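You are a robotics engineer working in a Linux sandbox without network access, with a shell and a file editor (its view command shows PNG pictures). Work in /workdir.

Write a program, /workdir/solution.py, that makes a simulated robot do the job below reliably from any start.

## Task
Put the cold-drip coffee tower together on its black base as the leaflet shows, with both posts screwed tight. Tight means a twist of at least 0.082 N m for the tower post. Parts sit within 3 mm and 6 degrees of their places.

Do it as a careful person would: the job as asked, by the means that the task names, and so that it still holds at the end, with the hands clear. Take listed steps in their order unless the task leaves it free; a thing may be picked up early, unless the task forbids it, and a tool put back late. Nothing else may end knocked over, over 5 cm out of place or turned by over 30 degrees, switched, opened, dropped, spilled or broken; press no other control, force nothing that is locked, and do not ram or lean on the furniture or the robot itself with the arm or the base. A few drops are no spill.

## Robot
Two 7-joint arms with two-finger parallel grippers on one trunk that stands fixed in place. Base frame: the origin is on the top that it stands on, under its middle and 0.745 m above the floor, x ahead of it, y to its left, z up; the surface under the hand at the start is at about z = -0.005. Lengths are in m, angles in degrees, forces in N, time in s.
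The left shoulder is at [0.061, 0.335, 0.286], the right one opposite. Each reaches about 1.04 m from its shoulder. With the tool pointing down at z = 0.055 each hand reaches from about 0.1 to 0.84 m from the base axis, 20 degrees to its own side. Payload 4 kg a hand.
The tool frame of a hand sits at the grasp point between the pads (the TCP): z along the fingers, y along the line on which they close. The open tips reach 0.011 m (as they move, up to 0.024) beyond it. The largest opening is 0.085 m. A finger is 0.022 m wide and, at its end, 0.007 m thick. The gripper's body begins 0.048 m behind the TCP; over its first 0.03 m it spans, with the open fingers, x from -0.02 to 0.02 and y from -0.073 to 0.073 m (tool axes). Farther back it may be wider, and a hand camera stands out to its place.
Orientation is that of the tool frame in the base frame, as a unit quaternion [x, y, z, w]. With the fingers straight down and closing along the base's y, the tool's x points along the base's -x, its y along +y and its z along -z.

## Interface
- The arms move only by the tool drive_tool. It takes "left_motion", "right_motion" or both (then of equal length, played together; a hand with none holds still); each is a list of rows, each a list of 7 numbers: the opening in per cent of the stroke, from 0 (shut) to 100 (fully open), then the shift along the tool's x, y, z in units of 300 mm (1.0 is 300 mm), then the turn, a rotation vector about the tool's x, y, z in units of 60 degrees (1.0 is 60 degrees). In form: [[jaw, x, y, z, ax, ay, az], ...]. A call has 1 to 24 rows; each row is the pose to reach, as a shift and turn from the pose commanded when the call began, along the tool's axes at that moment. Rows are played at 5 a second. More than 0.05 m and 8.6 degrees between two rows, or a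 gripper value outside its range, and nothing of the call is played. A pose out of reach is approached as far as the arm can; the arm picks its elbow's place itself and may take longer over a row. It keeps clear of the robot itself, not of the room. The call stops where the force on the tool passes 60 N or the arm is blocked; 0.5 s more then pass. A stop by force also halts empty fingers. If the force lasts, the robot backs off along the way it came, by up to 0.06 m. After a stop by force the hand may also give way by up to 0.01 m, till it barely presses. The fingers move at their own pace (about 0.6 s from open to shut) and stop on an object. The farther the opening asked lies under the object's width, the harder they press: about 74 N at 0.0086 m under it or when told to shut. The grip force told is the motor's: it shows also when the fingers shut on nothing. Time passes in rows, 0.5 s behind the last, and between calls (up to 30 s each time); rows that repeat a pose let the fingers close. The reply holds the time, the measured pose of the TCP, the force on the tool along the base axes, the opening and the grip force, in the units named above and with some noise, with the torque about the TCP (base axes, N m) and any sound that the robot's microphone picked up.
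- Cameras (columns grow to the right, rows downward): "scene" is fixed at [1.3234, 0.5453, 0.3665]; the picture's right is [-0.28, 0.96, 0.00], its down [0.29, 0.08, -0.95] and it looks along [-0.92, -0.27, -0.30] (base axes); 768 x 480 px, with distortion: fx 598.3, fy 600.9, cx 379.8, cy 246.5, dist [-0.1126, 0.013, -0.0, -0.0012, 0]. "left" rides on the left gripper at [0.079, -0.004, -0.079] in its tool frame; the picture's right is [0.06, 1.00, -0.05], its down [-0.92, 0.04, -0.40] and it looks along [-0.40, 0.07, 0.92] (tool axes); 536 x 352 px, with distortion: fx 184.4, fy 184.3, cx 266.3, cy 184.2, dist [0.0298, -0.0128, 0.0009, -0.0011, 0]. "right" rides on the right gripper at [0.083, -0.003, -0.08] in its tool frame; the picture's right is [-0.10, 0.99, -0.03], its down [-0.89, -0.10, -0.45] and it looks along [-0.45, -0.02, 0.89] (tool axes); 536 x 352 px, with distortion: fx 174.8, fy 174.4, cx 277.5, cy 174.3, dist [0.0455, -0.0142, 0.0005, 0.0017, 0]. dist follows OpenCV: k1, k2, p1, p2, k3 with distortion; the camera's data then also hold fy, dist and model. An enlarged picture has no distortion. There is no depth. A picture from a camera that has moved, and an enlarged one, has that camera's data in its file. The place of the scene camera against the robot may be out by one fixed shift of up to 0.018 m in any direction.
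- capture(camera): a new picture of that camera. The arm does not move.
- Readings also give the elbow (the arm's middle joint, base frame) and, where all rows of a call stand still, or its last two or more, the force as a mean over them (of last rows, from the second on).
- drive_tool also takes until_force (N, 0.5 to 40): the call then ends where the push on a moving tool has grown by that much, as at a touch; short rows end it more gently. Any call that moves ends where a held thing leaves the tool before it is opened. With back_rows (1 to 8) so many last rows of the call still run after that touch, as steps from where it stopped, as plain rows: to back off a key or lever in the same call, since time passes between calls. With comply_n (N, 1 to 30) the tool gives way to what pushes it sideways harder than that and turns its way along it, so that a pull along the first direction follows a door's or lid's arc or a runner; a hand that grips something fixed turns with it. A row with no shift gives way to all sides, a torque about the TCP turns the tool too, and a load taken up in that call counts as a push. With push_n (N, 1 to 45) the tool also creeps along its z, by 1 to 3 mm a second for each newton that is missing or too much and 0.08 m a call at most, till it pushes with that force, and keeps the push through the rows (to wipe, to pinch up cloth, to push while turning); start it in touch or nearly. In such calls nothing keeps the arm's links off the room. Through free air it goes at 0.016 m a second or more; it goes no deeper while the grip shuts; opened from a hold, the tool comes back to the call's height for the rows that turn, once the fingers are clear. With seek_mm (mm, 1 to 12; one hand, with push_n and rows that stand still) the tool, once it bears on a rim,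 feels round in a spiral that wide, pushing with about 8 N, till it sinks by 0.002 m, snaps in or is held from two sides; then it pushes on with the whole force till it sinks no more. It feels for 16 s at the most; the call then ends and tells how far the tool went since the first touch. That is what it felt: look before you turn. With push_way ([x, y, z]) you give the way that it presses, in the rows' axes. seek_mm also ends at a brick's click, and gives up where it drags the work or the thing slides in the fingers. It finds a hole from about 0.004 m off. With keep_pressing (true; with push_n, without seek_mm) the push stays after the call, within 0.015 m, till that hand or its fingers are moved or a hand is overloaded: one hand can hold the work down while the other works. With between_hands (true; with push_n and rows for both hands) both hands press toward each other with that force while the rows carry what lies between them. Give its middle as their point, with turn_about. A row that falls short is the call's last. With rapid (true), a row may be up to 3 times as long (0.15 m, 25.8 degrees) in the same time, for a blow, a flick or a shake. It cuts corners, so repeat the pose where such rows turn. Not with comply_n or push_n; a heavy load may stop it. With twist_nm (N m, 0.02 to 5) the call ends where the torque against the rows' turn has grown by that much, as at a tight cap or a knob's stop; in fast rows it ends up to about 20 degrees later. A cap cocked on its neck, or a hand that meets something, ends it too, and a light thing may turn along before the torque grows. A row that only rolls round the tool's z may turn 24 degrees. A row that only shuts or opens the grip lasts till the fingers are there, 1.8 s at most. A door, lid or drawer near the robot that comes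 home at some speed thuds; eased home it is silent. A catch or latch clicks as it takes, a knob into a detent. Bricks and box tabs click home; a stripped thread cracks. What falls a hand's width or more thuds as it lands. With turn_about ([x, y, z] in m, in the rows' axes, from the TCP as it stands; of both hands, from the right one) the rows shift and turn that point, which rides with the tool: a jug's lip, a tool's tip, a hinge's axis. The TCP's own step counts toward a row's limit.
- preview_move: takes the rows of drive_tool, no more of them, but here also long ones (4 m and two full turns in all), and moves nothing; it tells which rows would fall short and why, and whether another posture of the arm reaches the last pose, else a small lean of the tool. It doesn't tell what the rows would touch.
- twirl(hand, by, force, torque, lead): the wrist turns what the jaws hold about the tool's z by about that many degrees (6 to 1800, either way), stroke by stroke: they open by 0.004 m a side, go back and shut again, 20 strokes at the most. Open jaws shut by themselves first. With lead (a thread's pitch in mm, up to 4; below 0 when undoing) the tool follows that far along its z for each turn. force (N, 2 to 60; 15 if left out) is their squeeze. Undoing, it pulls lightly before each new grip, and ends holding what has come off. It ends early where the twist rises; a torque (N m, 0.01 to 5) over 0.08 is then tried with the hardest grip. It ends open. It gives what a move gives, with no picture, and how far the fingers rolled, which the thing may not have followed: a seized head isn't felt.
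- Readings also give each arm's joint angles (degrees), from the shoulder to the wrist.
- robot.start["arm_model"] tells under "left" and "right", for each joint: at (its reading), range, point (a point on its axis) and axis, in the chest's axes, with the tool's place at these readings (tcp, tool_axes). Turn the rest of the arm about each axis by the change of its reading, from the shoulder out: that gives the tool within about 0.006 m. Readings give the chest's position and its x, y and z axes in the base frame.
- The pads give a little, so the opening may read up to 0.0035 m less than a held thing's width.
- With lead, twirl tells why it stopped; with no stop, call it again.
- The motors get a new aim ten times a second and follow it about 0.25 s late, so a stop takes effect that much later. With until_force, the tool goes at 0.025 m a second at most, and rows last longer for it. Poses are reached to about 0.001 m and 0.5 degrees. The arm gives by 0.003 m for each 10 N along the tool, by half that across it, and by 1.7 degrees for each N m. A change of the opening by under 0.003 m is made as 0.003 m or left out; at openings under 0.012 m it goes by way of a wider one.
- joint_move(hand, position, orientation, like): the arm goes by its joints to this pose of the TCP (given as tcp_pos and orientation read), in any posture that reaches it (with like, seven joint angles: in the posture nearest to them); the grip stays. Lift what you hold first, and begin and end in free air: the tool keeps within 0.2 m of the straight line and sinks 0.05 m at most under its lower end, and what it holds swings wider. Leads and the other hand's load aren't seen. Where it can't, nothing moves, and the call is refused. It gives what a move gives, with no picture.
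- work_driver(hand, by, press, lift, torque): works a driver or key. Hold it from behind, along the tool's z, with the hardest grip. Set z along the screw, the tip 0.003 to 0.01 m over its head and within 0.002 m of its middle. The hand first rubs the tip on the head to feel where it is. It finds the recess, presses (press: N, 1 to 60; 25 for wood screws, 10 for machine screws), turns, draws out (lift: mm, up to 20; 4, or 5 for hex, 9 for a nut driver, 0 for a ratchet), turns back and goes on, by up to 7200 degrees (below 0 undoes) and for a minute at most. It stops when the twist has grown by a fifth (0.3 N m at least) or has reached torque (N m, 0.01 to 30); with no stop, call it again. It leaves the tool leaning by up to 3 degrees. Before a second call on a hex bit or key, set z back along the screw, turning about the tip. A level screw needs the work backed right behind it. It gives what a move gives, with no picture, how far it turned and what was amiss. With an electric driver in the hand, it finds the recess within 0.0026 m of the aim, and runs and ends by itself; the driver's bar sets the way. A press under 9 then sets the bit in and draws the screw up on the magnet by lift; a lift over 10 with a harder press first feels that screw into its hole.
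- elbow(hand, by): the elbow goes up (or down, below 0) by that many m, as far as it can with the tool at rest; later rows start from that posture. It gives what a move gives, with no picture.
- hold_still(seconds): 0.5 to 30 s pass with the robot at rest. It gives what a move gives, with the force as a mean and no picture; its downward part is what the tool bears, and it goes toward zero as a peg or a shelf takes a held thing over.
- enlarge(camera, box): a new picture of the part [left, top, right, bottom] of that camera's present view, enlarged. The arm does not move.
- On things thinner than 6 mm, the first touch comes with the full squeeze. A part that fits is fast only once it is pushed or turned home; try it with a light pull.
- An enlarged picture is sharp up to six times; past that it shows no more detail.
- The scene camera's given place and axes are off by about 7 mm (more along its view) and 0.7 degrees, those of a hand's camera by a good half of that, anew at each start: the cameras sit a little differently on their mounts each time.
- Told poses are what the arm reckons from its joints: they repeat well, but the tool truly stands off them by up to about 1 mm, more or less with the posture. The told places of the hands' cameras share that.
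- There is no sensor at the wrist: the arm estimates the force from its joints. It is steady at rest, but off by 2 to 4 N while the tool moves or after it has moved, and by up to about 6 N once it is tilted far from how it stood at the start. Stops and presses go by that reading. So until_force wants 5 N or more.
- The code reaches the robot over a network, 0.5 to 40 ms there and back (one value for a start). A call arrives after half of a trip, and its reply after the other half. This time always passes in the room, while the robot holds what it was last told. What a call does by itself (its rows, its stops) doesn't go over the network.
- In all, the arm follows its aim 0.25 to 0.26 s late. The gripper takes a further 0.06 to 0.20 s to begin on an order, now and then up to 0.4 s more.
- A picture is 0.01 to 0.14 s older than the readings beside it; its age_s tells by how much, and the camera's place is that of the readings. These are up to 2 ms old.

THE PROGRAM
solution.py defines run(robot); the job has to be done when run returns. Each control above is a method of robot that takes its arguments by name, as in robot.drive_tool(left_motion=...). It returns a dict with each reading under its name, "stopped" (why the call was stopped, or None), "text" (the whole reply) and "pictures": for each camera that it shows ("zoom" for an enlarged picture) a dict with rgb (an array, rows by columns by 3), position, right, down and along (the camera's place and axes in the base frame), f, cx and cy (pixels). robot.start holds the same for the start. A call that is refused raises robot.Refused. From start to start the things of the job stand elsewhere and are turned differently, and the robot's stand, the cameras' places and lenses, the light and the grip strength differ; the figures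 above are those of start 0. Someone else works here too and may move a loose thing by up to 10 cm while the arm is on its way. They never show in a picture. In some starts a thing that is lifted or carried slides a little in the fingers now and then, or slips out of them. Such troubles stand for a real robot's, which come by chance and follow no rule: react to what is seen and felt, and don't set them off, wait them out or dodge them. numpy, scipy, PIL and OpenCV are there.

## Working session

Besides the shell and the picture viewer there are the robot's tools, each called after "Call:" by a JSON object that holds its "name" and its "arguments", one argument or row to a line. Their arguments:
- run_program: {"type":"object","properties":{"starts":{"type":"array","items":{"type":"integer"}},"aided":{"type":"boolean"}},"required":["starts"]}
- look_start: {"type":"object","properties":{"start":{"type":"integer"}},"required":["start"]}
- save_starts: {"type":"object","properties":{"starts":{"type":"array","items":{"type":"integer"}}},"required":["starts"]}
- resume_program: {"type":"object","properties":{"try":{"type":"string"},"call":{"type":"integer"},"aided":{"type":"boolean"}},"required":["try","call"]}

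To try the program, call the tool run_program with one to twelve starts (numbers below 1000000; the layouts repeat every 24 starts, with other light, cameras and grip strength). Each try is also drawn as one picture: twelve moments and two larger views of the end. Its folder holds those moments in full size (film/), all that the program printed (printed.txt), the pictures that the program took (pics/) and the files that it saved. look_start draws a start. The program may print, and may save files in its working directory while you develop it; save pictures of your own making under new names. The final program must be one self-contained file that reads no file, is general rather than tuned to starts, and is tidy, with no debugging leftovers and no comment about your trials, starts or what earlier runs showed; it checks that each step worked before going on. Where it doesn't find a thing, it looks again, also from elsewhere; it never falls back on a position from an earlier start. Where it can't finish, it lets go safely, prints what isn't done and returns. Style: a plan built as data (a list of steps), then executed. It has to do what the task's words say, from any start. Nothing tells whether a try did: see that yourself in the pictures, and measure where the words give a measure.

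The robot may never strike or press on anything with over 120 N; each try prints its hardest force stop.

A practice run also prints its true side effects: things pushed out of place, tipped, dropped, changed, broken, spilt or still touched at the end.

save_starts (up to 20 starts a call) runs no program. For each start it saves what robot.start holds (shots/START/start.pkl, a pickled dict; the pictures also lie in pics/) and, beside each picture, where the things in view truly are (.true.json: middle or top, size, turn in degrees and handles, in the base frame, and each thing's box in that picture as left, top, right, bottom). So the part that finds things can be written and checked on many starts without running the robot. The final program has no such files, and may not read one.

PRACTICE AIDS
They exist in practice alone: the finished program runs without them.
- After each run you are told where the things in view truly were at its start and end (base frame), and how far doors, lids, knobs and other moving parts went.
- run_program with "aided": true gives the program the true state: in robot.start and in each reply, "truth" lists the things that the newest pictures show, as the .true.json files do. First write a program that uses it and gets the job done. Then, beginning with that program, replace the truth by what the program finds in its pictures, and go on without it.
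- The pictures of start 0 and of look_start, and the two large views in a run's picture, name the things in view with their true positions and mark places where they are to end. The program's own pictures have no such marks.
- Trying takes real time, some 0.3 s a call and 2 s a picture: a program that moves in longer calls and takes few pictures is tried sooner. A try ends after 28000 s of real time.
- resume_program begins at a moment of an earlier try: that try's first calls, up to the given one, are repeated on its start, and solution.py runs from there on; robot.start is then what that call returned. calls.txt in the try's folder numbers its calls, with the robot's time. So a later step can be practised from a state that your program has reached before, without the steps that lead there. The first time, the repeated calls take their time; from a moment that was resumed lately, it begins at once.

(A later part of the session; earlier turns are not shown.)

Call:
{"name": "run_program", "arguments": {
  "starts": [24,25,26,27,29,30]
}}

```text
start 24: the program ran to its end; ended at 1343 s after 938 calls; force stops 0; side effects: none; picture: runs/025_start24/film.png
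truly, at the start (base frame, m): cork pad middle [0.649, 0.403, 0.01], turned -132.0 degrees; coffee tamper middle [0.373, 0.414, 0.022], turned -161.0 degrees; small carafe middle [0.378, 0.167, 0.036], turned -121.0 degrees; funnel top middle [0.407, 0.28, 0.013], turned -80.0 degrees; dark tower shelf middle [0.809, 0.248, 0.019], turned -5.0 degrees; pale tower shelf middle [0.785, 0.376, 0.019], turned -157.0 degrees; brewing cup middle [0.184, 0.168, 0.035], turned -118.0 degrees; filter basket middle [0.25, 0.094, 0.028], turned 122.0 degrees; water spreader middle [0.285, 0.225, 0.012], turned -88.0 degrees; post knob middle [0.579, 0.094, 0.016], turned -93.0 degrees; post knob middle [0.486, 0.38, 0.016], turned 176.0 degrees; drip valve middle [0.156, 0.265, 0.027], turned 161.0 degrees; water flask middle [0.217, 0.284, 0.044], turned 120.0 degrees; flask lid middle [0.296, 0.337, 0.018], turned 117.0 degrees; tower post middle [0.741, 0.144, 0.126], turned 135.0 degrees; tower post middle [0.818, 0.174, 0.126], turned 29.0 degrees
truly, at the end (base frame, m): cork pad middle [0.549, 0.191, 0.029], turned 170.0 degrees; coffee tamper middle [0.487, 0.248, 0.049], turned -141.0 degrees; small carafe middle [0.549, 0.191, 0.068], turned -131.0 degrees; funnel top middle [0.549, 0.191, 0.103], turned -126.0 degrees; dark tower shelf middle [0.549, 0.191, 0.137], turned 5.0 degrees; pale tower shelf middle [0.55, 0.191, 0.247], turned -176.0 degrees; brewing cup middle [0.549, 0.191, 0.157], turned -69.0 degrees; filter basket middle [0.549, 0.191, 0.175], turned 153.0 degrees; water spreader middle [0.55, 0.191, 0.201], turned -49.0 degrees; post knob middle [0.612, 0.196, 0.263], turned 169.0 degrees; post knob middle [0.486, 0.186, 0.263], turned 155.0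 degrees; drip valve middle [0.549, 0.191, 0.246], turned 131.0 degrees; water flask middle [0.548, 0.191, 0.294], turned 90.0 degrees; flask lid middle [0.549, 0.191, 0.342], turned 94.0 degrees; tower post middle [0.486, 0.186, 0.145], turned 1.0 degrees; tower post middle [0.612, 0.196, 0.145], turned -105.0 degrees
Could not put the cup: it is not where it was.
The tower is built.
calls 937 sim 1343s real 1957s

start 25: the program ran to its end; ended at 1209 s after 835 calls; force stops 0; side effects: none; picture: runs/025_start25/film.png
truly, at the start (base frame, m): cork pad middle [0.517, 0.16, 0.013], turned -115.0 degrees; coffee tamper middle [0.549, -0.066, 0.034], turned -152.0 degrees; small carafe middle [0.311, 0.258, 0.04], turned -165.0 degrees; funnel top middle [0.299, 0.366, 0.016], turned 155.0 degrees; dark tower shelf middle [0.629, -0.159, 0.022], turned 133.0 degrees; pale tower shelf middle [0.709, -0.086, 0.022], turned 115.0 degrees; brewing cup middle [0.339, 0.137, 0.039], turned -136.0 degrees; filter basket middle [0.191, 0.334, 0.032], turned -19.0 degrees; water spreader middle [0.374, 0.29, 0.015], turned 66.0 degrees; post knob middle [0.541, -0.152, 0.019], turned -74.0 degrees; post knob middle [0.592, 0.036, 0.019], turned -101.0 degrees; drip valve middle [0.147, 0.202, 0.031], turned -17.0 degrees; water flask middle [0.108, 0.098, 0.048], turned -123.0 degrees; flask lid middle [0.251, 0.177, 0.021], turned 126.0 degrees; tower post middle [0.499, -0.21, 0.134], turned 108.0 degrees; tower post middle [0.564, -0.273, 0.134], turned 121.0 degrees
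truly, at the end (base frame, m): cork pad middle [0.4, -0.029, 0.033], turned -153.0 degrees; coffee tamper middle [0.403, 0.06, 0.054], turned -92.0 degrees; small carafe middle [0.4, -0.029, 0.073], turned 146.0 degrees; funnel top middle [0.4, -0.029, 0.109], turned -65.0 degrees; dark tower shelf middle [0.4, -0.029, 0.145], turned 135.0 degrees; pale tower shelf middle [0.4, -0.029, 0.26], turned 135.0 degrees; brewing cup middle [0.401, -0.029, 0.166], turned 166.0 degrees; filter basket middle [0.4, -0.03, 0.185], turned -9.0 degrees; water spreader middle [0.4, -0.029, 0.212], turned -15.0 degrees; post knob middle [0.354, 0.017, 0.277], turned -45.0 degrees; post knob middle [0.447, -0.075, 0.277], turned -102.0 degrees; drip valve middle [0.4, -0.029, 0.259], turned -18.0 degrees; water flask middle [0.4, -0.029, 0.309], turned -160.0 degrees; flask lid middle [0.4, -0.029, 0.359], turned 105.0 degrees; tower post middle [0.353, 0.017, 0.154], turned -161.0 degrees; tower post middle [0.447, -0.076, 0.154], turned -153.0 degrees
The tower is built.
calls 835 sim 1208s real 2085s

start 26: the program ran to its end; ended at 1236 s after 823 calls; force stops 0; side effects: none; picture: runs/025_start26/film.png
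truly, at the start (base frame, m): cork pad middle [0.682, -0.006, 0.011], turned -35.0 degrees; coffee tamper middle [0.569, 0.095, 0.036], turned 44.0 degrees; small carafe middle [0.389, 0.314, 0.042], turned 121.0 degrees; funnel top middle [0.379, 0.092, 0.018], turned 169.0 degrees; dark tower shelf middle [0.702, -0.189, 0.024], turned -50.0 degrees; pale tower shelf middle [0.635, -0.262, 0.024], turned 135.0 degrees; brewing cup middle [0.209, 0.237, 0.041], turned -163.0 degrees; filter basket middle [0.51, 0.159, 0.034], turned -108.0 degrees; water spreader middle [0.309, 0.279, 0.017], turned 90.0 degrees; post knob middle [0.503, -0.346, 0.022], turned 26.0 degrees; post knob middle [0.462, -0.267, 0.022], turned -142.0 degrees; drip valve middle [0.194, 0.16, 0.033], turned 109.0 degrees; water flask middle [0.303, 0.026, 0.05], turned 125.0 degrees; flask lid middle [0.474, 0.094, 0.024], turned 173.0 degrees; tower post middle [0.504, -0.262, 0.133], turned -176.0 degrees; tower post middle [0.557, -0.33, 0.133], turned -68.0 degrees
truly, at the end (base frame, m): cork pad middle [0.431, -0.075, 0.035], turned -166.0 degrees; coffee tamper middle [0.446, 0.01, 0.055], turned 51.0 degrees; small carafe middle [0.431, -0.075, 0.074], turned 130.0 degrees; funnel top middle [0.431, -0.074, 0.109], turned 175.0 degrees; dark tower shelf middle [0.43, -0.075, 0.143], turned -52.0 degrees; pale tower shelf middle [0.43, -0.074, 0.255], turned 127.0 degrees; brewing cup middle [0.431, -0.075, 0.164], turned 114.0 degrees; filter basket middle [0.43, -0.075, 0.182], turned -68.0 degrees; water spreader middle [0.43, -0.074, 0.208], turned 0.0 degrees; post knob middle [0.391, -0.023, 0.272], turned 64.0 degrees; post knob middle [0.469, -0.125, 0.272], turned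 -122.0 degrees; drip valve middle [0.43, -0.074, 0.254], turned 68.0 degrees; water flask middle [0.43, -0.074, 0.303], turned 63.0 degrees; flask lid middle [0.431, -0.074, 0.351], turned 164.0 degrees; tower post middle [0.391, -0.024, 0.152], turned 89.0 degrees; tower post middle [0.469, -0.125, 0.152], turned -164.0 degrees
The tower is built.
calls 823 sim 1236s real 2033s

start 27: the program ran to its end; ended at 1288 s after 947 calls; force stops 0; side effects: none; picture: runs/025_start27/film.png
truly, at the start (base frame, m): cork pad middle [0.666, -0.033, 0.014], turned -135.0 degrees; coffee tamper middle [0.358, 0.26, 0.034], turned 47.0 degrees; small carafe middle [0.301, 0.013, 0.04], turned -30.0 degrees; funnel top middle [0.47, 0.091, 0.017], turned -134.0 degrees; dark tower shelf middle [0.729, -0.163, 0.022], turned 134.0 degrees; pale tower shelf middle [0.623, -0.249, 0.022], turned -63.0 degrees; brewing cup middle [0.21, 0.211, 0.039], turned -160.0 degrees; filter basket middle [0.313, 0.103, 0.032], turned -61.0 degrees; water spreader middle [0.308, 0.332, 0.016], turned -8.0 degrees; post knob middle [0.763, -0.128, 0.012], turned -158.0 degrees; post knob middle [0.35, 0.028, 0.02], turned 31.0 degrees; drip valve middle [0.266, 0.279, 0.031], turned 125.0 degrees; water flask middle [0.424, 0.213, 0.048], turned -129.0 degrees; flask lid middle [0.161, 0.067, 0.019], turned -147.0 degrees; tower post middle [0.503, -0.262, 0.129], turned -29.0 degrees; tower post middle [0.556, -0.329, 0.129], turned 60.0 degrees
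truly, at the end (base frame, m): cork pad middle [0.431, -0.08, 0.033], turned -155.0 degrees; coffee tamper middle [0.446, 0.002, 0.053], turned 2.0 degrees; small carafe middle [0.43, -0.081, 0.072], turned -79.0 degrees; funnel top middle [0.431, -0.081, 0.106], turned -175.0 degrees; dark tower shelf middle [0.431, -0.081, 0.139], turned 128.0 degrees; pale tower shelf middle [0.431, -0.081, 0.248], turned -52.0 degrees; brewing cup middle [0.431, -0.081, 0.159], turned 115.0 degrees; filter basket middle [0.431, -0.081, 0.177], turned -141.0 degrees; water spreader middle [0.431, -0.081, 0.203], turned -109.0 degrees; post knob middle [0.393, -0.031, 0.265], turned -160.0 degrees; post knob middle [0.469, -0.131, 0.265], turned 65.0 degrees; drip valve middle [0.431, -0.081, 0.248], turned 85.0 degrees; water flask middle [0.431, -0.081, 0.295], turned -151.0 degrees; flask lid middle [0.43, -0.081, 0.343], turned 67.0 degrees; tower post middle [0.393, -0.031, 0.148], turned 16.0 degrees; tower post middle [0.469, -0.131, 0.148], turned 103.0 degrees
Could not put the carafe: it is not where it was.
The tower is built.
calls 947 sim 1288s real 1935s

start 29: the program ran to its end; ended at 1404 s after 975 calls; force stops 0; side effects: none; picture: runs/025_start29/film.png
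truly, at the start (base frame, m): cork pad middle [0.67, -0.02, 0.007], turned 110.0 degrees; coffee tamper middle [0.531, -0.01, 0.031], turned 4.0 degrees; small carafe middle [0.169, 0.143, 0.037], turned 150.0 degrees; funnel top middle [0.524, 0.111, 0.013], turned 120.0 degrees; dark tower shelf middle [0.734, -0.182, 0.019], turned -38.0 degrees; pale tower shelf middle [0.653, -0.266, 0.019], turned 143.0 degrees; brewing cup middle [0.274, 0.138, 0.036], turned 41.0 degrees; filter basket middle [0.303, 0.064, 0.029], turned -164.0 degrees; water spreader middle [0.295, 0.282, 0.012], turned 108.0 degrees; post knob middle [0.463, -0.301, 0.017], turned 118.0 degrees; post knob middle [0.317, -0.1, 0.017], turned 82.0 degrees; drip valve middle [0.382, 0.243, 0.028], turned -101.0 degrees; water flask middle [0.427, 0.155, 0.045], turned 134.0 degrees; flask lid middle [0.402, 0.073, 0.019], turned -6.0 degrees; tower post middle [0.502, -0.28, 0.128], turned -35.0 degrees; tower post middle [0.53, -0.334, 0.128], turned 154.0 degrees
truly, at the end (base frame, m): cork pad middle [0.427, -0.093, 0.03], turned 11.0 degrees; coffee tamper middle [0.439, -0.009, 0.05], turned 24.0 degrees; small carafe middle [0.427, -0.093, 0.07], turned 80.0 degrees; funnel top middle [0.427, -0.093, 0.105], turned 108.0 degrees; dark tower shelf middle [0.427, -0.093, 0.139], turned 129.0 degrees; pale tower shelf middle [0.427, -0.093, 0.251], turned 129.0 degrees; brewing cup middle [0.426, -0.093, 0.16], turned -39.0 degrees; filter basket middle [0.426, -0.094, 0.178], turned 114.0 degrees; water spreader middle [0.426, -0.094, 0.205], turned -4.0 degrees; post knob middle [0.386, -0.043, 0.268], turned 128.0 degrees; post knob middle [0.467, -0.143, 0.268], turned -98.0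 degrees; drip valve middle [0.426, -0.094, 0.25], turned -150.0 degrees; water flask middle [0.426, -0.094, 0.3], turned 113.0 degrees; flask lid middle [0.426, -0.094, 0.348], turned -34.0 degrees; tower post middle [0.467, -0.143, 0.148], turned -81.0 degrees; tower post middle [0.386, -0.043, 0.148], turned 148.0 degrees
Could not put the cork pad: it is not where it was.
The tower is built.
calls 975 sim 1404s real 2241s

start 30: the program ran to its end; ended at 1330 s after 969 calls; force stops 0; side effects: none; picture: runs/025_start30/film.png
truly, at the start (base frame, m): cork pad middle [0.623, -0.05, 0.01], turned -56.0 degrees; coffee tamper middle [0.545, 0.105, 0.03], turned 97.0 degrees; small carafe middle [0.248, 0.017, 0.036], turned 21.0 degrees; funnel top middle [0.46, 0.162, 0.013], turned 135.0 degrees; dark tower shelf middle [0.645, -0.179, 0.019], turned 130.0 degrees; pale tower shelf middle [0.706, -0.139, 0.019], turned -49.0 degrees; brewing cup middle [0.33, 0.133, 0.035], turned 114.0 degrees; filter basket middle [0.204, 0.277, 0.028], turned 13.0 degrees; water spreader middle [0.427, 0.266, 0.004], turned -84.0 degrees; post knob middle [0.721, -0.287, 0.016], turned 161.0 degrees; post knob middle [0.665, -0.285, 0.016], turned 74.0 degrees; drip valve middle [0.293, 0.268, 0.027], turned -74.0 degrees; water flask middle [0.149, 0.212, 0.044], turned -93.0 degrees; flask lid middle [0.165, 0.082, 0.018], turned 157.0 degrees; tower post middle [0.511, -0.239, 0.124], turned 74.0 degrees; tower post middle [0.57, -0.3, 0.124], turned -17.0 degrees
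truly, at the end (base frame, m): cork pad middle [0.423, -0.066, 0.029], turned -87.0 degrees; coffee tamper middle [0.43, 0.017, 0.049], turned 143.0 degrees; small carafe middle [0.423, -0.066, 0.068], turned -31.0 degrees; funnel top middle [0.423, -0.065, 0.102], turned 92.0 degrees; dark tower shelf middle [0.424, -0.066, 0.135], turned 133.0 degrees; pale tower shelf middle [0.424, -0.066, 0.243], turned -47.0 degrees; brewing cup middle [0.425, -0.066, 0.155], turned 44.0 degrees; filter basket middle [0.425, -0.065, 0.173], turned -48.0 degrees; water spreader middle [0.425, -0.065, 0.198], turned -152.0 degrees; post knob middle [0.467, -0.111, 0.26], turned -171.0 degrees; post knob middle [0.38, -0.021, 0.26], turned 113.0 degrees; drip valve middle [0.423, -0.066, 0.242], turned -103.0 degrees; water flask middle [0.423, -0.066, 0.29], turned 57.0 degrees; flask lid middle [0.423, -0.066, 0.337], turned 116.0 degrees; tower post middle [0.381, -0.021, 0.143], turned 0.0 degrees; tower post middle [0.466, -0.111, 0.143], turned -89.0 degrees
Could not put the cork pad: it is not where it was.
The tower is built.
calls 969 sim 1330s real 2143s
```

View /workdir/runs/025_start27/film.png

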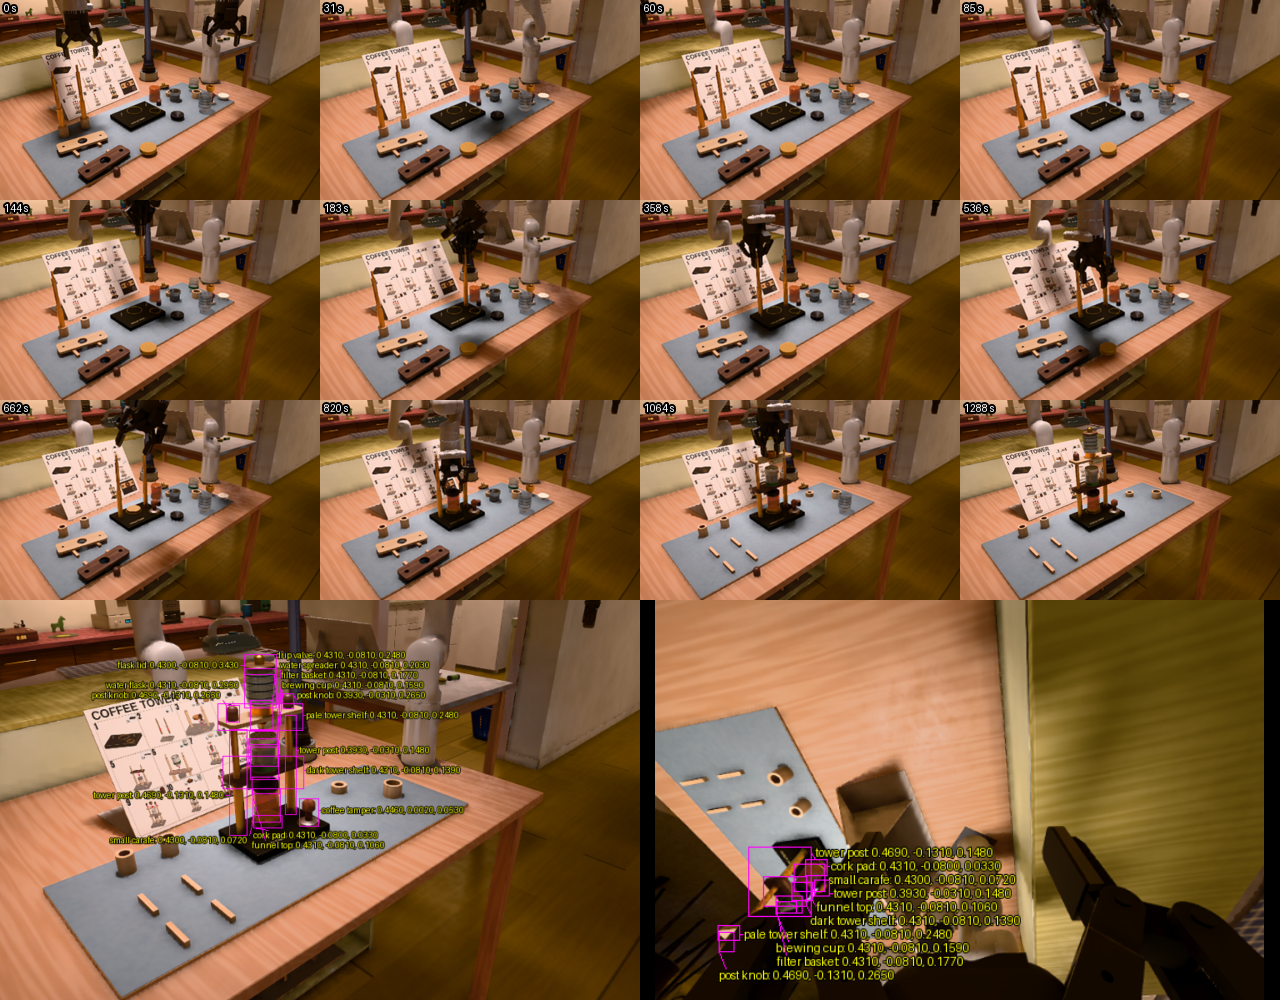

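```bash
cd /workdir && for s in 24 25 26 27 29 30; do echo == $s; grep -A1 "twirl" runs/025_start$s/replies.txt | grep -v "^\[" | grep -v "^--" | cut -c1-260; done; ls runs/025_start24; cat tmp/story.sh
```

```text
== 24
    t: 260.0 | left_tcp_pos: [0.4839, 0.1844, 0.2349] | left_orientation: [0.137, 0.991, -0.001, 0.005] | left_wrist_force: [-0.8, 0.2, 0.9] | left_mean force: [-0.8, 0.16, 0.79] | left_moment: [0.1, 0.06, -0.02] | left_grip_width: 0.0196 | left_grasp_force: 0
    t: 298.0 | left_tcp_pos: [0.4847, 0.184, 0.2352] | left_orientation: [-0.662, 0.749, 0.0, 0.001] | left_wrist_force: [-1.2, 0.2, 0.8] | left_mean force: [-1.22, 0.13, 0.67] | left_moment: [0.18, -0.03, -0.12] | left_grip_width: 0.0196 | left_grasp_force: 0
    t: 309.1 | left_tcp_pos: [0.4847, 0.1841, 0.2357] | left_orientation: [-0.593, 0.805, 0.0, 0.001] | left_wrist_force: [-2.7, 0.3, 0.9] | left_mean force: [-2.59, 0.32, 0.78] | left_moment: [-0.07, -0.38, -0.05] | left_grip_width: 0.0196 | left_grasp_force:
    t: 451.5 | left_tcp_pos: [0.612, 0.1948, 0.2367] | left_orientation: [0.139, 0.99, 0.002, 0.001] | left_wrist_force: [-2.4, -0.2, 1.2] | left_mean force: [-2.36, -0.14, 1.17] | left_moment: [0.03, -0.19, -0.21] | left_grip_width: 0.0196 | left_grasp_force:
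    t: 488.7 | left_tcp_pos: [0.6116, 0.1952, 0.2357] | left_orientation: [-0.672, 0.74, -0.001, 0.001] | left_wrist_force: [-0.3, -1.5, 0.6] | left_mean force: [-0.15, -1.38, 0.61] | left_moment: [0.31, 0.0, -0.03] | left_grip_width: 0.0196 | left_grasp_force
    t: 500.1 | left_tcp_pos: [0.6116, 0.195, 0.236] | left_orientation: [-0.599, 0.801, 0.0, 0.001] | left_wrist_force: [-1.4, 0.1, -0.1] | left_mean force: [-1.36, 0.07, -0.21] | left_moment: [0.02, -0.1, -0.21] | left_grip_width: 0.0196 | left_grasp_force: 0
== 25
    t: 248.6 | left_tcp_pos: [0.5157, -0.0155, 0.0495] | left_orientation: [0.785, 0.45, -0.368, 0.214] | left_wrist_force: [-1.6, 2.2, 14.3] | left_mean force: [-1.63, 2.2, 14.39] | left_still pressing with: 15 | left_moment: [-0.13, 0.24, 0.43] | left_grip_w
    t: 300.7 | left_tcp_pos: [0.5161, -0.016, 0.0495] | left_orientation: [0.785, 0.45, -0.368, 0.214] | left_wrist_force: [-0.9, 1.4, 14.1] | left_mean force: [-0.96, 1.39, 14.07] | left_still pressing with: 15 | left_moment: [-0.12, 0.21, 0.46] | left_grip_w
    t: 311.7 | left_tcp_pos: [0.5161, -0.016, 0.0495] | left_orientation: [0.785, 0.45, -0.368, 0.214] | left_wrist_force: [-0.8, 1.2, 14.1] | left_mean force: [-0.85, 1.2, 14.06] | left_still pressing with: 15 | left_moment: [-0.12, 0.2, 0.48] | left_grip_wid
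    t: 445.1 | left_tcp_pos: [0.3682, 0.0533, 0.0516] | left_orientation: [0.939, 0.165, -0.299, 0.053] | left_wrist_force: [-1.6, 1.3, 15.1] | left_mean force: [-1.64, 1.31, 15.14] | left_still pressing with: 15 | left_moment: [0.23, 0.11, 0.27] | left_grip_w
    t: 496.6 | left_tcp_pos: [0.3686, 0.0531, 0.0516] | left_orientation: [0.938, 0.165, -0.298, 0.054] | left_wrist_force: [-1.3, 0.4, 14.9] | left_mean force: [-1.31, 0.43, 14.9] | left_still pressing with: 15 | left_moment: [0.25, 0.09, 0.27] | left_grip_wi
    t: 507.9 | left_tcp_pos: [0.3686, 0.0531, 0.0516] | left_orientation: [0.938, 0.165, -0.298, 0.054] | left_wrist_force: [-1.2, 0.3, 14.9] | left_mean force: [-1.26, 0.29, 14.91] | left_still pressing with: 15 | left_moment: [0.25, 0.1, 0.24] | left_grip_wi
== 26
    t: 244.1 | left_tcp_pos: [0.5475, -0.0791, 0.0509] | left_orientation: [-0.451, 0.784, -0.215, -0.369] | left_wrist_force: [-5.5, 3.3, 15.3] | left_mean force: [-5.64, 3.38, 15.23] | left_still pressing with: 15 | left_moment: [0.26, -0.13, 0.31] | left_gr
    t: 310.9 | left_tcp_pos: [0.5479, -0.0794, 0.0509] | left_orientation: [-0.451, 0.784, -0.215, -0.368] | left_wrist_force: [-5.0, 2.5, 14.9] | left_mean force: [-4.97, 2.43, 14.82] | left_still pressing with: 15 | left_moment: [0.21, -0.14, 0.34] | left_gr
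    t: 322.0 | left_tcp_pos: [0.548, -0.0795, 0.0509] | left_orientation: [-0.451, 0.784, -0.215, -0.368] | left_wrist_force: [-5.0, 2.4, 14.8] | left_mean force: [-4.93, 2.4, 14.82] | left_still pressing with: 15 | left_moment: [0.21, -0.17, 0.35] | left_grip
    t: 453.7 | left_tcp_pos: [0.4082, 0.0124, 0.053] | left_orientation: [0.896, 0.325, -0.284, 0.104] | left_wrist_force: [-3.8, 2.6, 14.2] | left_mean force: [-3.85, 2.62, 14.18] | left_still pressing with: 15 | left_moment: [0.16, -0.45, 0.32] | left_grip_w
    t: 519.8 | left_tcp_pos: [0.4086, 0.0125, 0.0531] | left_orientation: [0.896, 0.324, -0.284, 0.105] | left_wrist_force: [-3.8, 2.1, 15.9] | left_mean force: [-3.7, 2.1, 15.98] | left_still pressing with: 15 | left_moment: [0.15, -0.44, 0.35] | left_grip_wi
    t: 531.1 | left_tcp_pos: [0.4086, 0.0125, 0.0531] | left_orientation: [0.896, 0.324, -0.284, 0.105] | left_wrist_force: [-3.8, 2.0, 16.0] | left_mean force: [-3.67, 2.06, 15.92] | left_still pressing with: 15 | left_moment: [0.16, -0.44, 0.33] | left_grip_
== 27
    t: 253.7 | left_tcp_pos: [0.5462, -0.0815, 0.0492] | left_orientation: [-0.453, 0.784, -0.213, -0.367] | left_wrist_force: [-1.2, -0.2, 14.3] | left_mean force: [-1.21, -0.11, 14.27] | left_still pressing with: 15 | left_moment: [0.09, -0.01, -0.04] | left
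    t: 306.7 | left_tcp_pos: [0.5465, -0.082, 0.0492] | left_orientation: [-0.453, 0.784, -0.214, -0.366] | left_wrist_force: [0.6, -0.4, 15.1] | left_mean force: [0.61, -0.41, 15.09] | left_still pressing with: 15 | left_moment: [0.05, 0.07, -0.08] | left_gri
    t: 318.4 | left_tcp_pos: [0.5465, -0.0823, 0.0489] | left_orientation: [-0.454, 0.784, -0.215, -0.366] | left_wrist_force: [0.8, -0.6, 15.0] | left_mean force: [0.76, -0.59, 15.03] | left_still pressing with: 15 | left_moment: [0.04, 0.09, -0.11] | left_gr
    t: 454.9 | left_tcp_pos: [0.409, 0.0046, 0.0514] | left_orientation: [0.897, 0.324, -0.283, 0.105] | left_wrist_force: [-0.7, -0.3, 15.7] | left_mean force: [-0.73, -0.23, 15.67] | left_still pressing with: 15 | left_moment: [0.27, 0.21, 0.05] | left_grip_
    t: 507.9 | left_tcp_pos: [0.4093, 0.0043, 0.0515] | left_orientation: [0.897, 0.324, -0.283, 0.105] | left_wrist_force: [0.7, -1.8, 15.1] | left_mean force: [0.67, -1.86, 15.11] | left_still pressing with: 15 | left_moment: [0.22, 0.21, 0.06] | left_grip_w
    t: 518.9 | left_tcp_pos: [0.4094, 0.0042, 0.0515] | left_orientation: [0.897, 0.324, -0.282, 0.106] | left_wrist_force: [0.7, -1.9, 15.1] | left_mean force: [0.72, -1.93, 15.1] | left_still pressing with: 15 | left_moment: [0.24, 0.2, 0.06] | left_grip_wid
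== 29
    t: 246.3 | left_tcp_pos: [0.5342, -0.0935, 0.0473] | left_orientation: [0.694, 0.579, -0.326, 0.278] | left_wrist_force: [-1.5, 6.4, 14.5] | left_mean force: [-1.55, 6.46, 14.51] | left_still pressing with: 15 | left_moment: [-0.45, 0.15, 0.03] | left_grip
    t: 311.9 | left_tcp_pos: [0.5341, -0.0938, 0.0471] | left_orientation: [0.694, 0.579, -0.326, 0.278] | left_wrist_force: [-0.9, 5.7, 14.2] | left_mean force: [-0.88, 5.83, 14.14] | left_still pressing with: 15 | left_moment: [-0.44, 0.13, 0.01] | left_grip
    t: 323.0 | left_tcp_pos: [0.5341, -0.0939, 0.0471] | left_orientation: [0.694, 0.579, -0.326, 0.278] | left_wrist_force: [-0.8, 5.7, 14.0] | left_mean force: [-0.85, 5.83, 14.13] | left_still pressing with: 15 | left_moment: [-0.46, 0.13, 0.0] | left_grip_
    t: 454.1 | left_tcp_pos: [0.4015, -0.0079, 0.0491] | left_orientation: [0.897, 0.324, -0.284, 0.105] | left_wrist_force: [-2.8, 4.4, 15.4] | left_mean force: [-2.89, 4.35, 15.58] | left_still pressing with: 15 | left_moment: [-0.18, 0.12, 0.08] | left_grip
    t: 518.3 | left_tcp_pos: [0.4019, -0.0082, 0.0491] | left_orientation: [0.896, 0.324, -0.283, 0.106] | left_wrist_force: [-2.4, 3.7, 15.1] | left_mean force: [-2.4, 3.84, 15.29] | left_still pressing with: 15 | left_moment: [-0.2, 0.12, 0.1] | left_grip_wi
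    t: 529.8 | left_tcp_pos: [0.402, -0.0083, 0.0491] | left_orientation: [0.896, 0.324, -0.283, 0.106] | left_wrist_force: [-2.3, 3.8, 15.3] | left_mean force: [-2.27, 3.88, 15.24] | left_still pressing with: 15 | left_moment: [-0.18, 0.08, 0.06] | left_grip_
== 30
    t: 253.1 | left_tcp_pos: [0.5315, -0.0562, 0.0462] | left_orientation: [0.691, -0.585, 0.326, 0.273] | left_wrist_force: [-1.9, 2.0, 14.4] | left_mean force: [-1.94, 1.86, 14.28] | left_still pressing with: 15 | left_moment: [-0.07, 0.13, -0.1] | left_grip
    t: 318.2 | left_tcp_pos: [0.5318, -0.0567, 0.0461] | left_orientation: [0.69, -0.584, 0.328, 0.274] | left_wrist_force: [-0.7, 0.9, 15.0] | left_mean force: [-0.66, 0.74, 14.83] | left_still pressing with: 15 | left_moment: [-0.13, 0.11, -0.11] | left_grip
    t: 329.5 | left_tcp_pos: [0.5319, -0.0567, 0.0461] | left_orientation: [0.69, -0.584, 0.328, 0.274] | left_wrist_force: [-0.6, 0.5, 14.7] | left_mean force: [-0.61, 0.63, 14.73] | left_still pressing with: 15 | left_moment: [-0.14, 0.13, 0.03] | left_grip_
    t: 474.0 | left_tcp_pos: [0.3933, 0.0147, 0.048] | left_orientation: [0.897, 0.324, -0.283, 0.105] | left_wrist_force: [-1.2, 1.6, 14.0] | left_mean force: [-1.19, 1.57, 13.99] | left_still pressing with: 15 | left_moment: [-0.22, 0.02, 0.14] | left_grip_w
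    t: 539.2 | left_tcp_pos: [0.3934, 0.0143, 0.048] | left_orientation: [0.897, 0.324, -0.283, 0.105] | left_wrist_force: [-1.1, 0.3, 15.6] | left_mean force: [-1.05, 0.32, 15.58] | left_still pressing with: 15 | left_moment: [-0.25, 0.04, 0.12] | left_grip_w
    t: 550.3 | left_tcp_pos: [0.3935, 0.0142, 0.048] | left_orientation: [0.897, 0.324, -0.283, 0.105] | left_wrist_force: [-1.0, 0.2, 15.6] | left_mean force: [-1.02, 0.23, 15.59] | left_still pressing with: 15 | left_moment: [-0.25, 0.04, 0.1] | left_grip_wi
calls.txt
film
film.png
log.txt
pics
printed.txt
rec.pkl
replies.txt
solution.py
#!/bin/bash
# story.sh RUN : short story of the troubles
grep -E "DROP|TROUBLE|WRONG|GIVEN|DISPLACED|aside|set down|is there|DONE|Traceback|Error" /workdir/runs/$1/log.txt | sed -e 's/ (practice)//' -e 's/it has slipped out of the fingers/slip/' -e 's/array//g' -e 's/ [0-9]*s [0-9]*r\]/]/' | grep -v "TROUBLE.*slip$" | awk '/DONE/{if(!t)next; t=0; print; next}{t=1; print}' | cut -c1-150
```

```bash
cd /workdir && cat > tmp/tw.sh <<'E'
#!/bin/bash
# tw.sh RUNPREFIX : the last words of each twirl
for d in /workdir/runs/$1*; do echo "== $(basename $d)"; grep -A1 "\] twirl" $d/replies.txt | grep -v "^\[" | grep -v "^--" | sed 's/.*chest axes[^|]*|//' | cut -c1-${2:-200}; done
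E
chmod +x tmp/tw.sh; tmp/tw.sh 025_start24 400; head -5 runs/025_start24/calls.txt | cut -c1-200; grep twirl runs/025_start24/calls.txt | cut -c1-400; cat runs/025_start24/printed.txt
```

```text
== 025_start24
 fingers rolled: 900.0 | strokes: 6
 fingers rolled: 310.0 | strokes: 4 | stopped: the twist at the wrist rose to the torque asked for
 fingers rolled: 2.0 | strokes: 2 | stopped: the twist at the wrist rose to the torque asked for
 fingers rolled: 900.0 | strokes: 6
 fingers rolled: 296.0 | strokes: 4 | stopped: the twist at the wrist rose to the torque asked for
 fingers rolled: 2.0 | strokes: 2 | stopped: the twist at the wrist rose to the torque asked for
1 1.0 s drive_tool
2 1.7 s drive_tool
3 9.4 s joint_move
4 17.2 s joint_move
5 17.2 s enlarge
156 260.0 s twirl
157 298.0 s twirl
158 309.1 s twirl
220 451.5 s twirl
221 488.7 s twirl
222 500.1 s twirl
Could not put the cup: it is not where it was.
The tower is built.
calls 937 sim 1343s real 1957s
```

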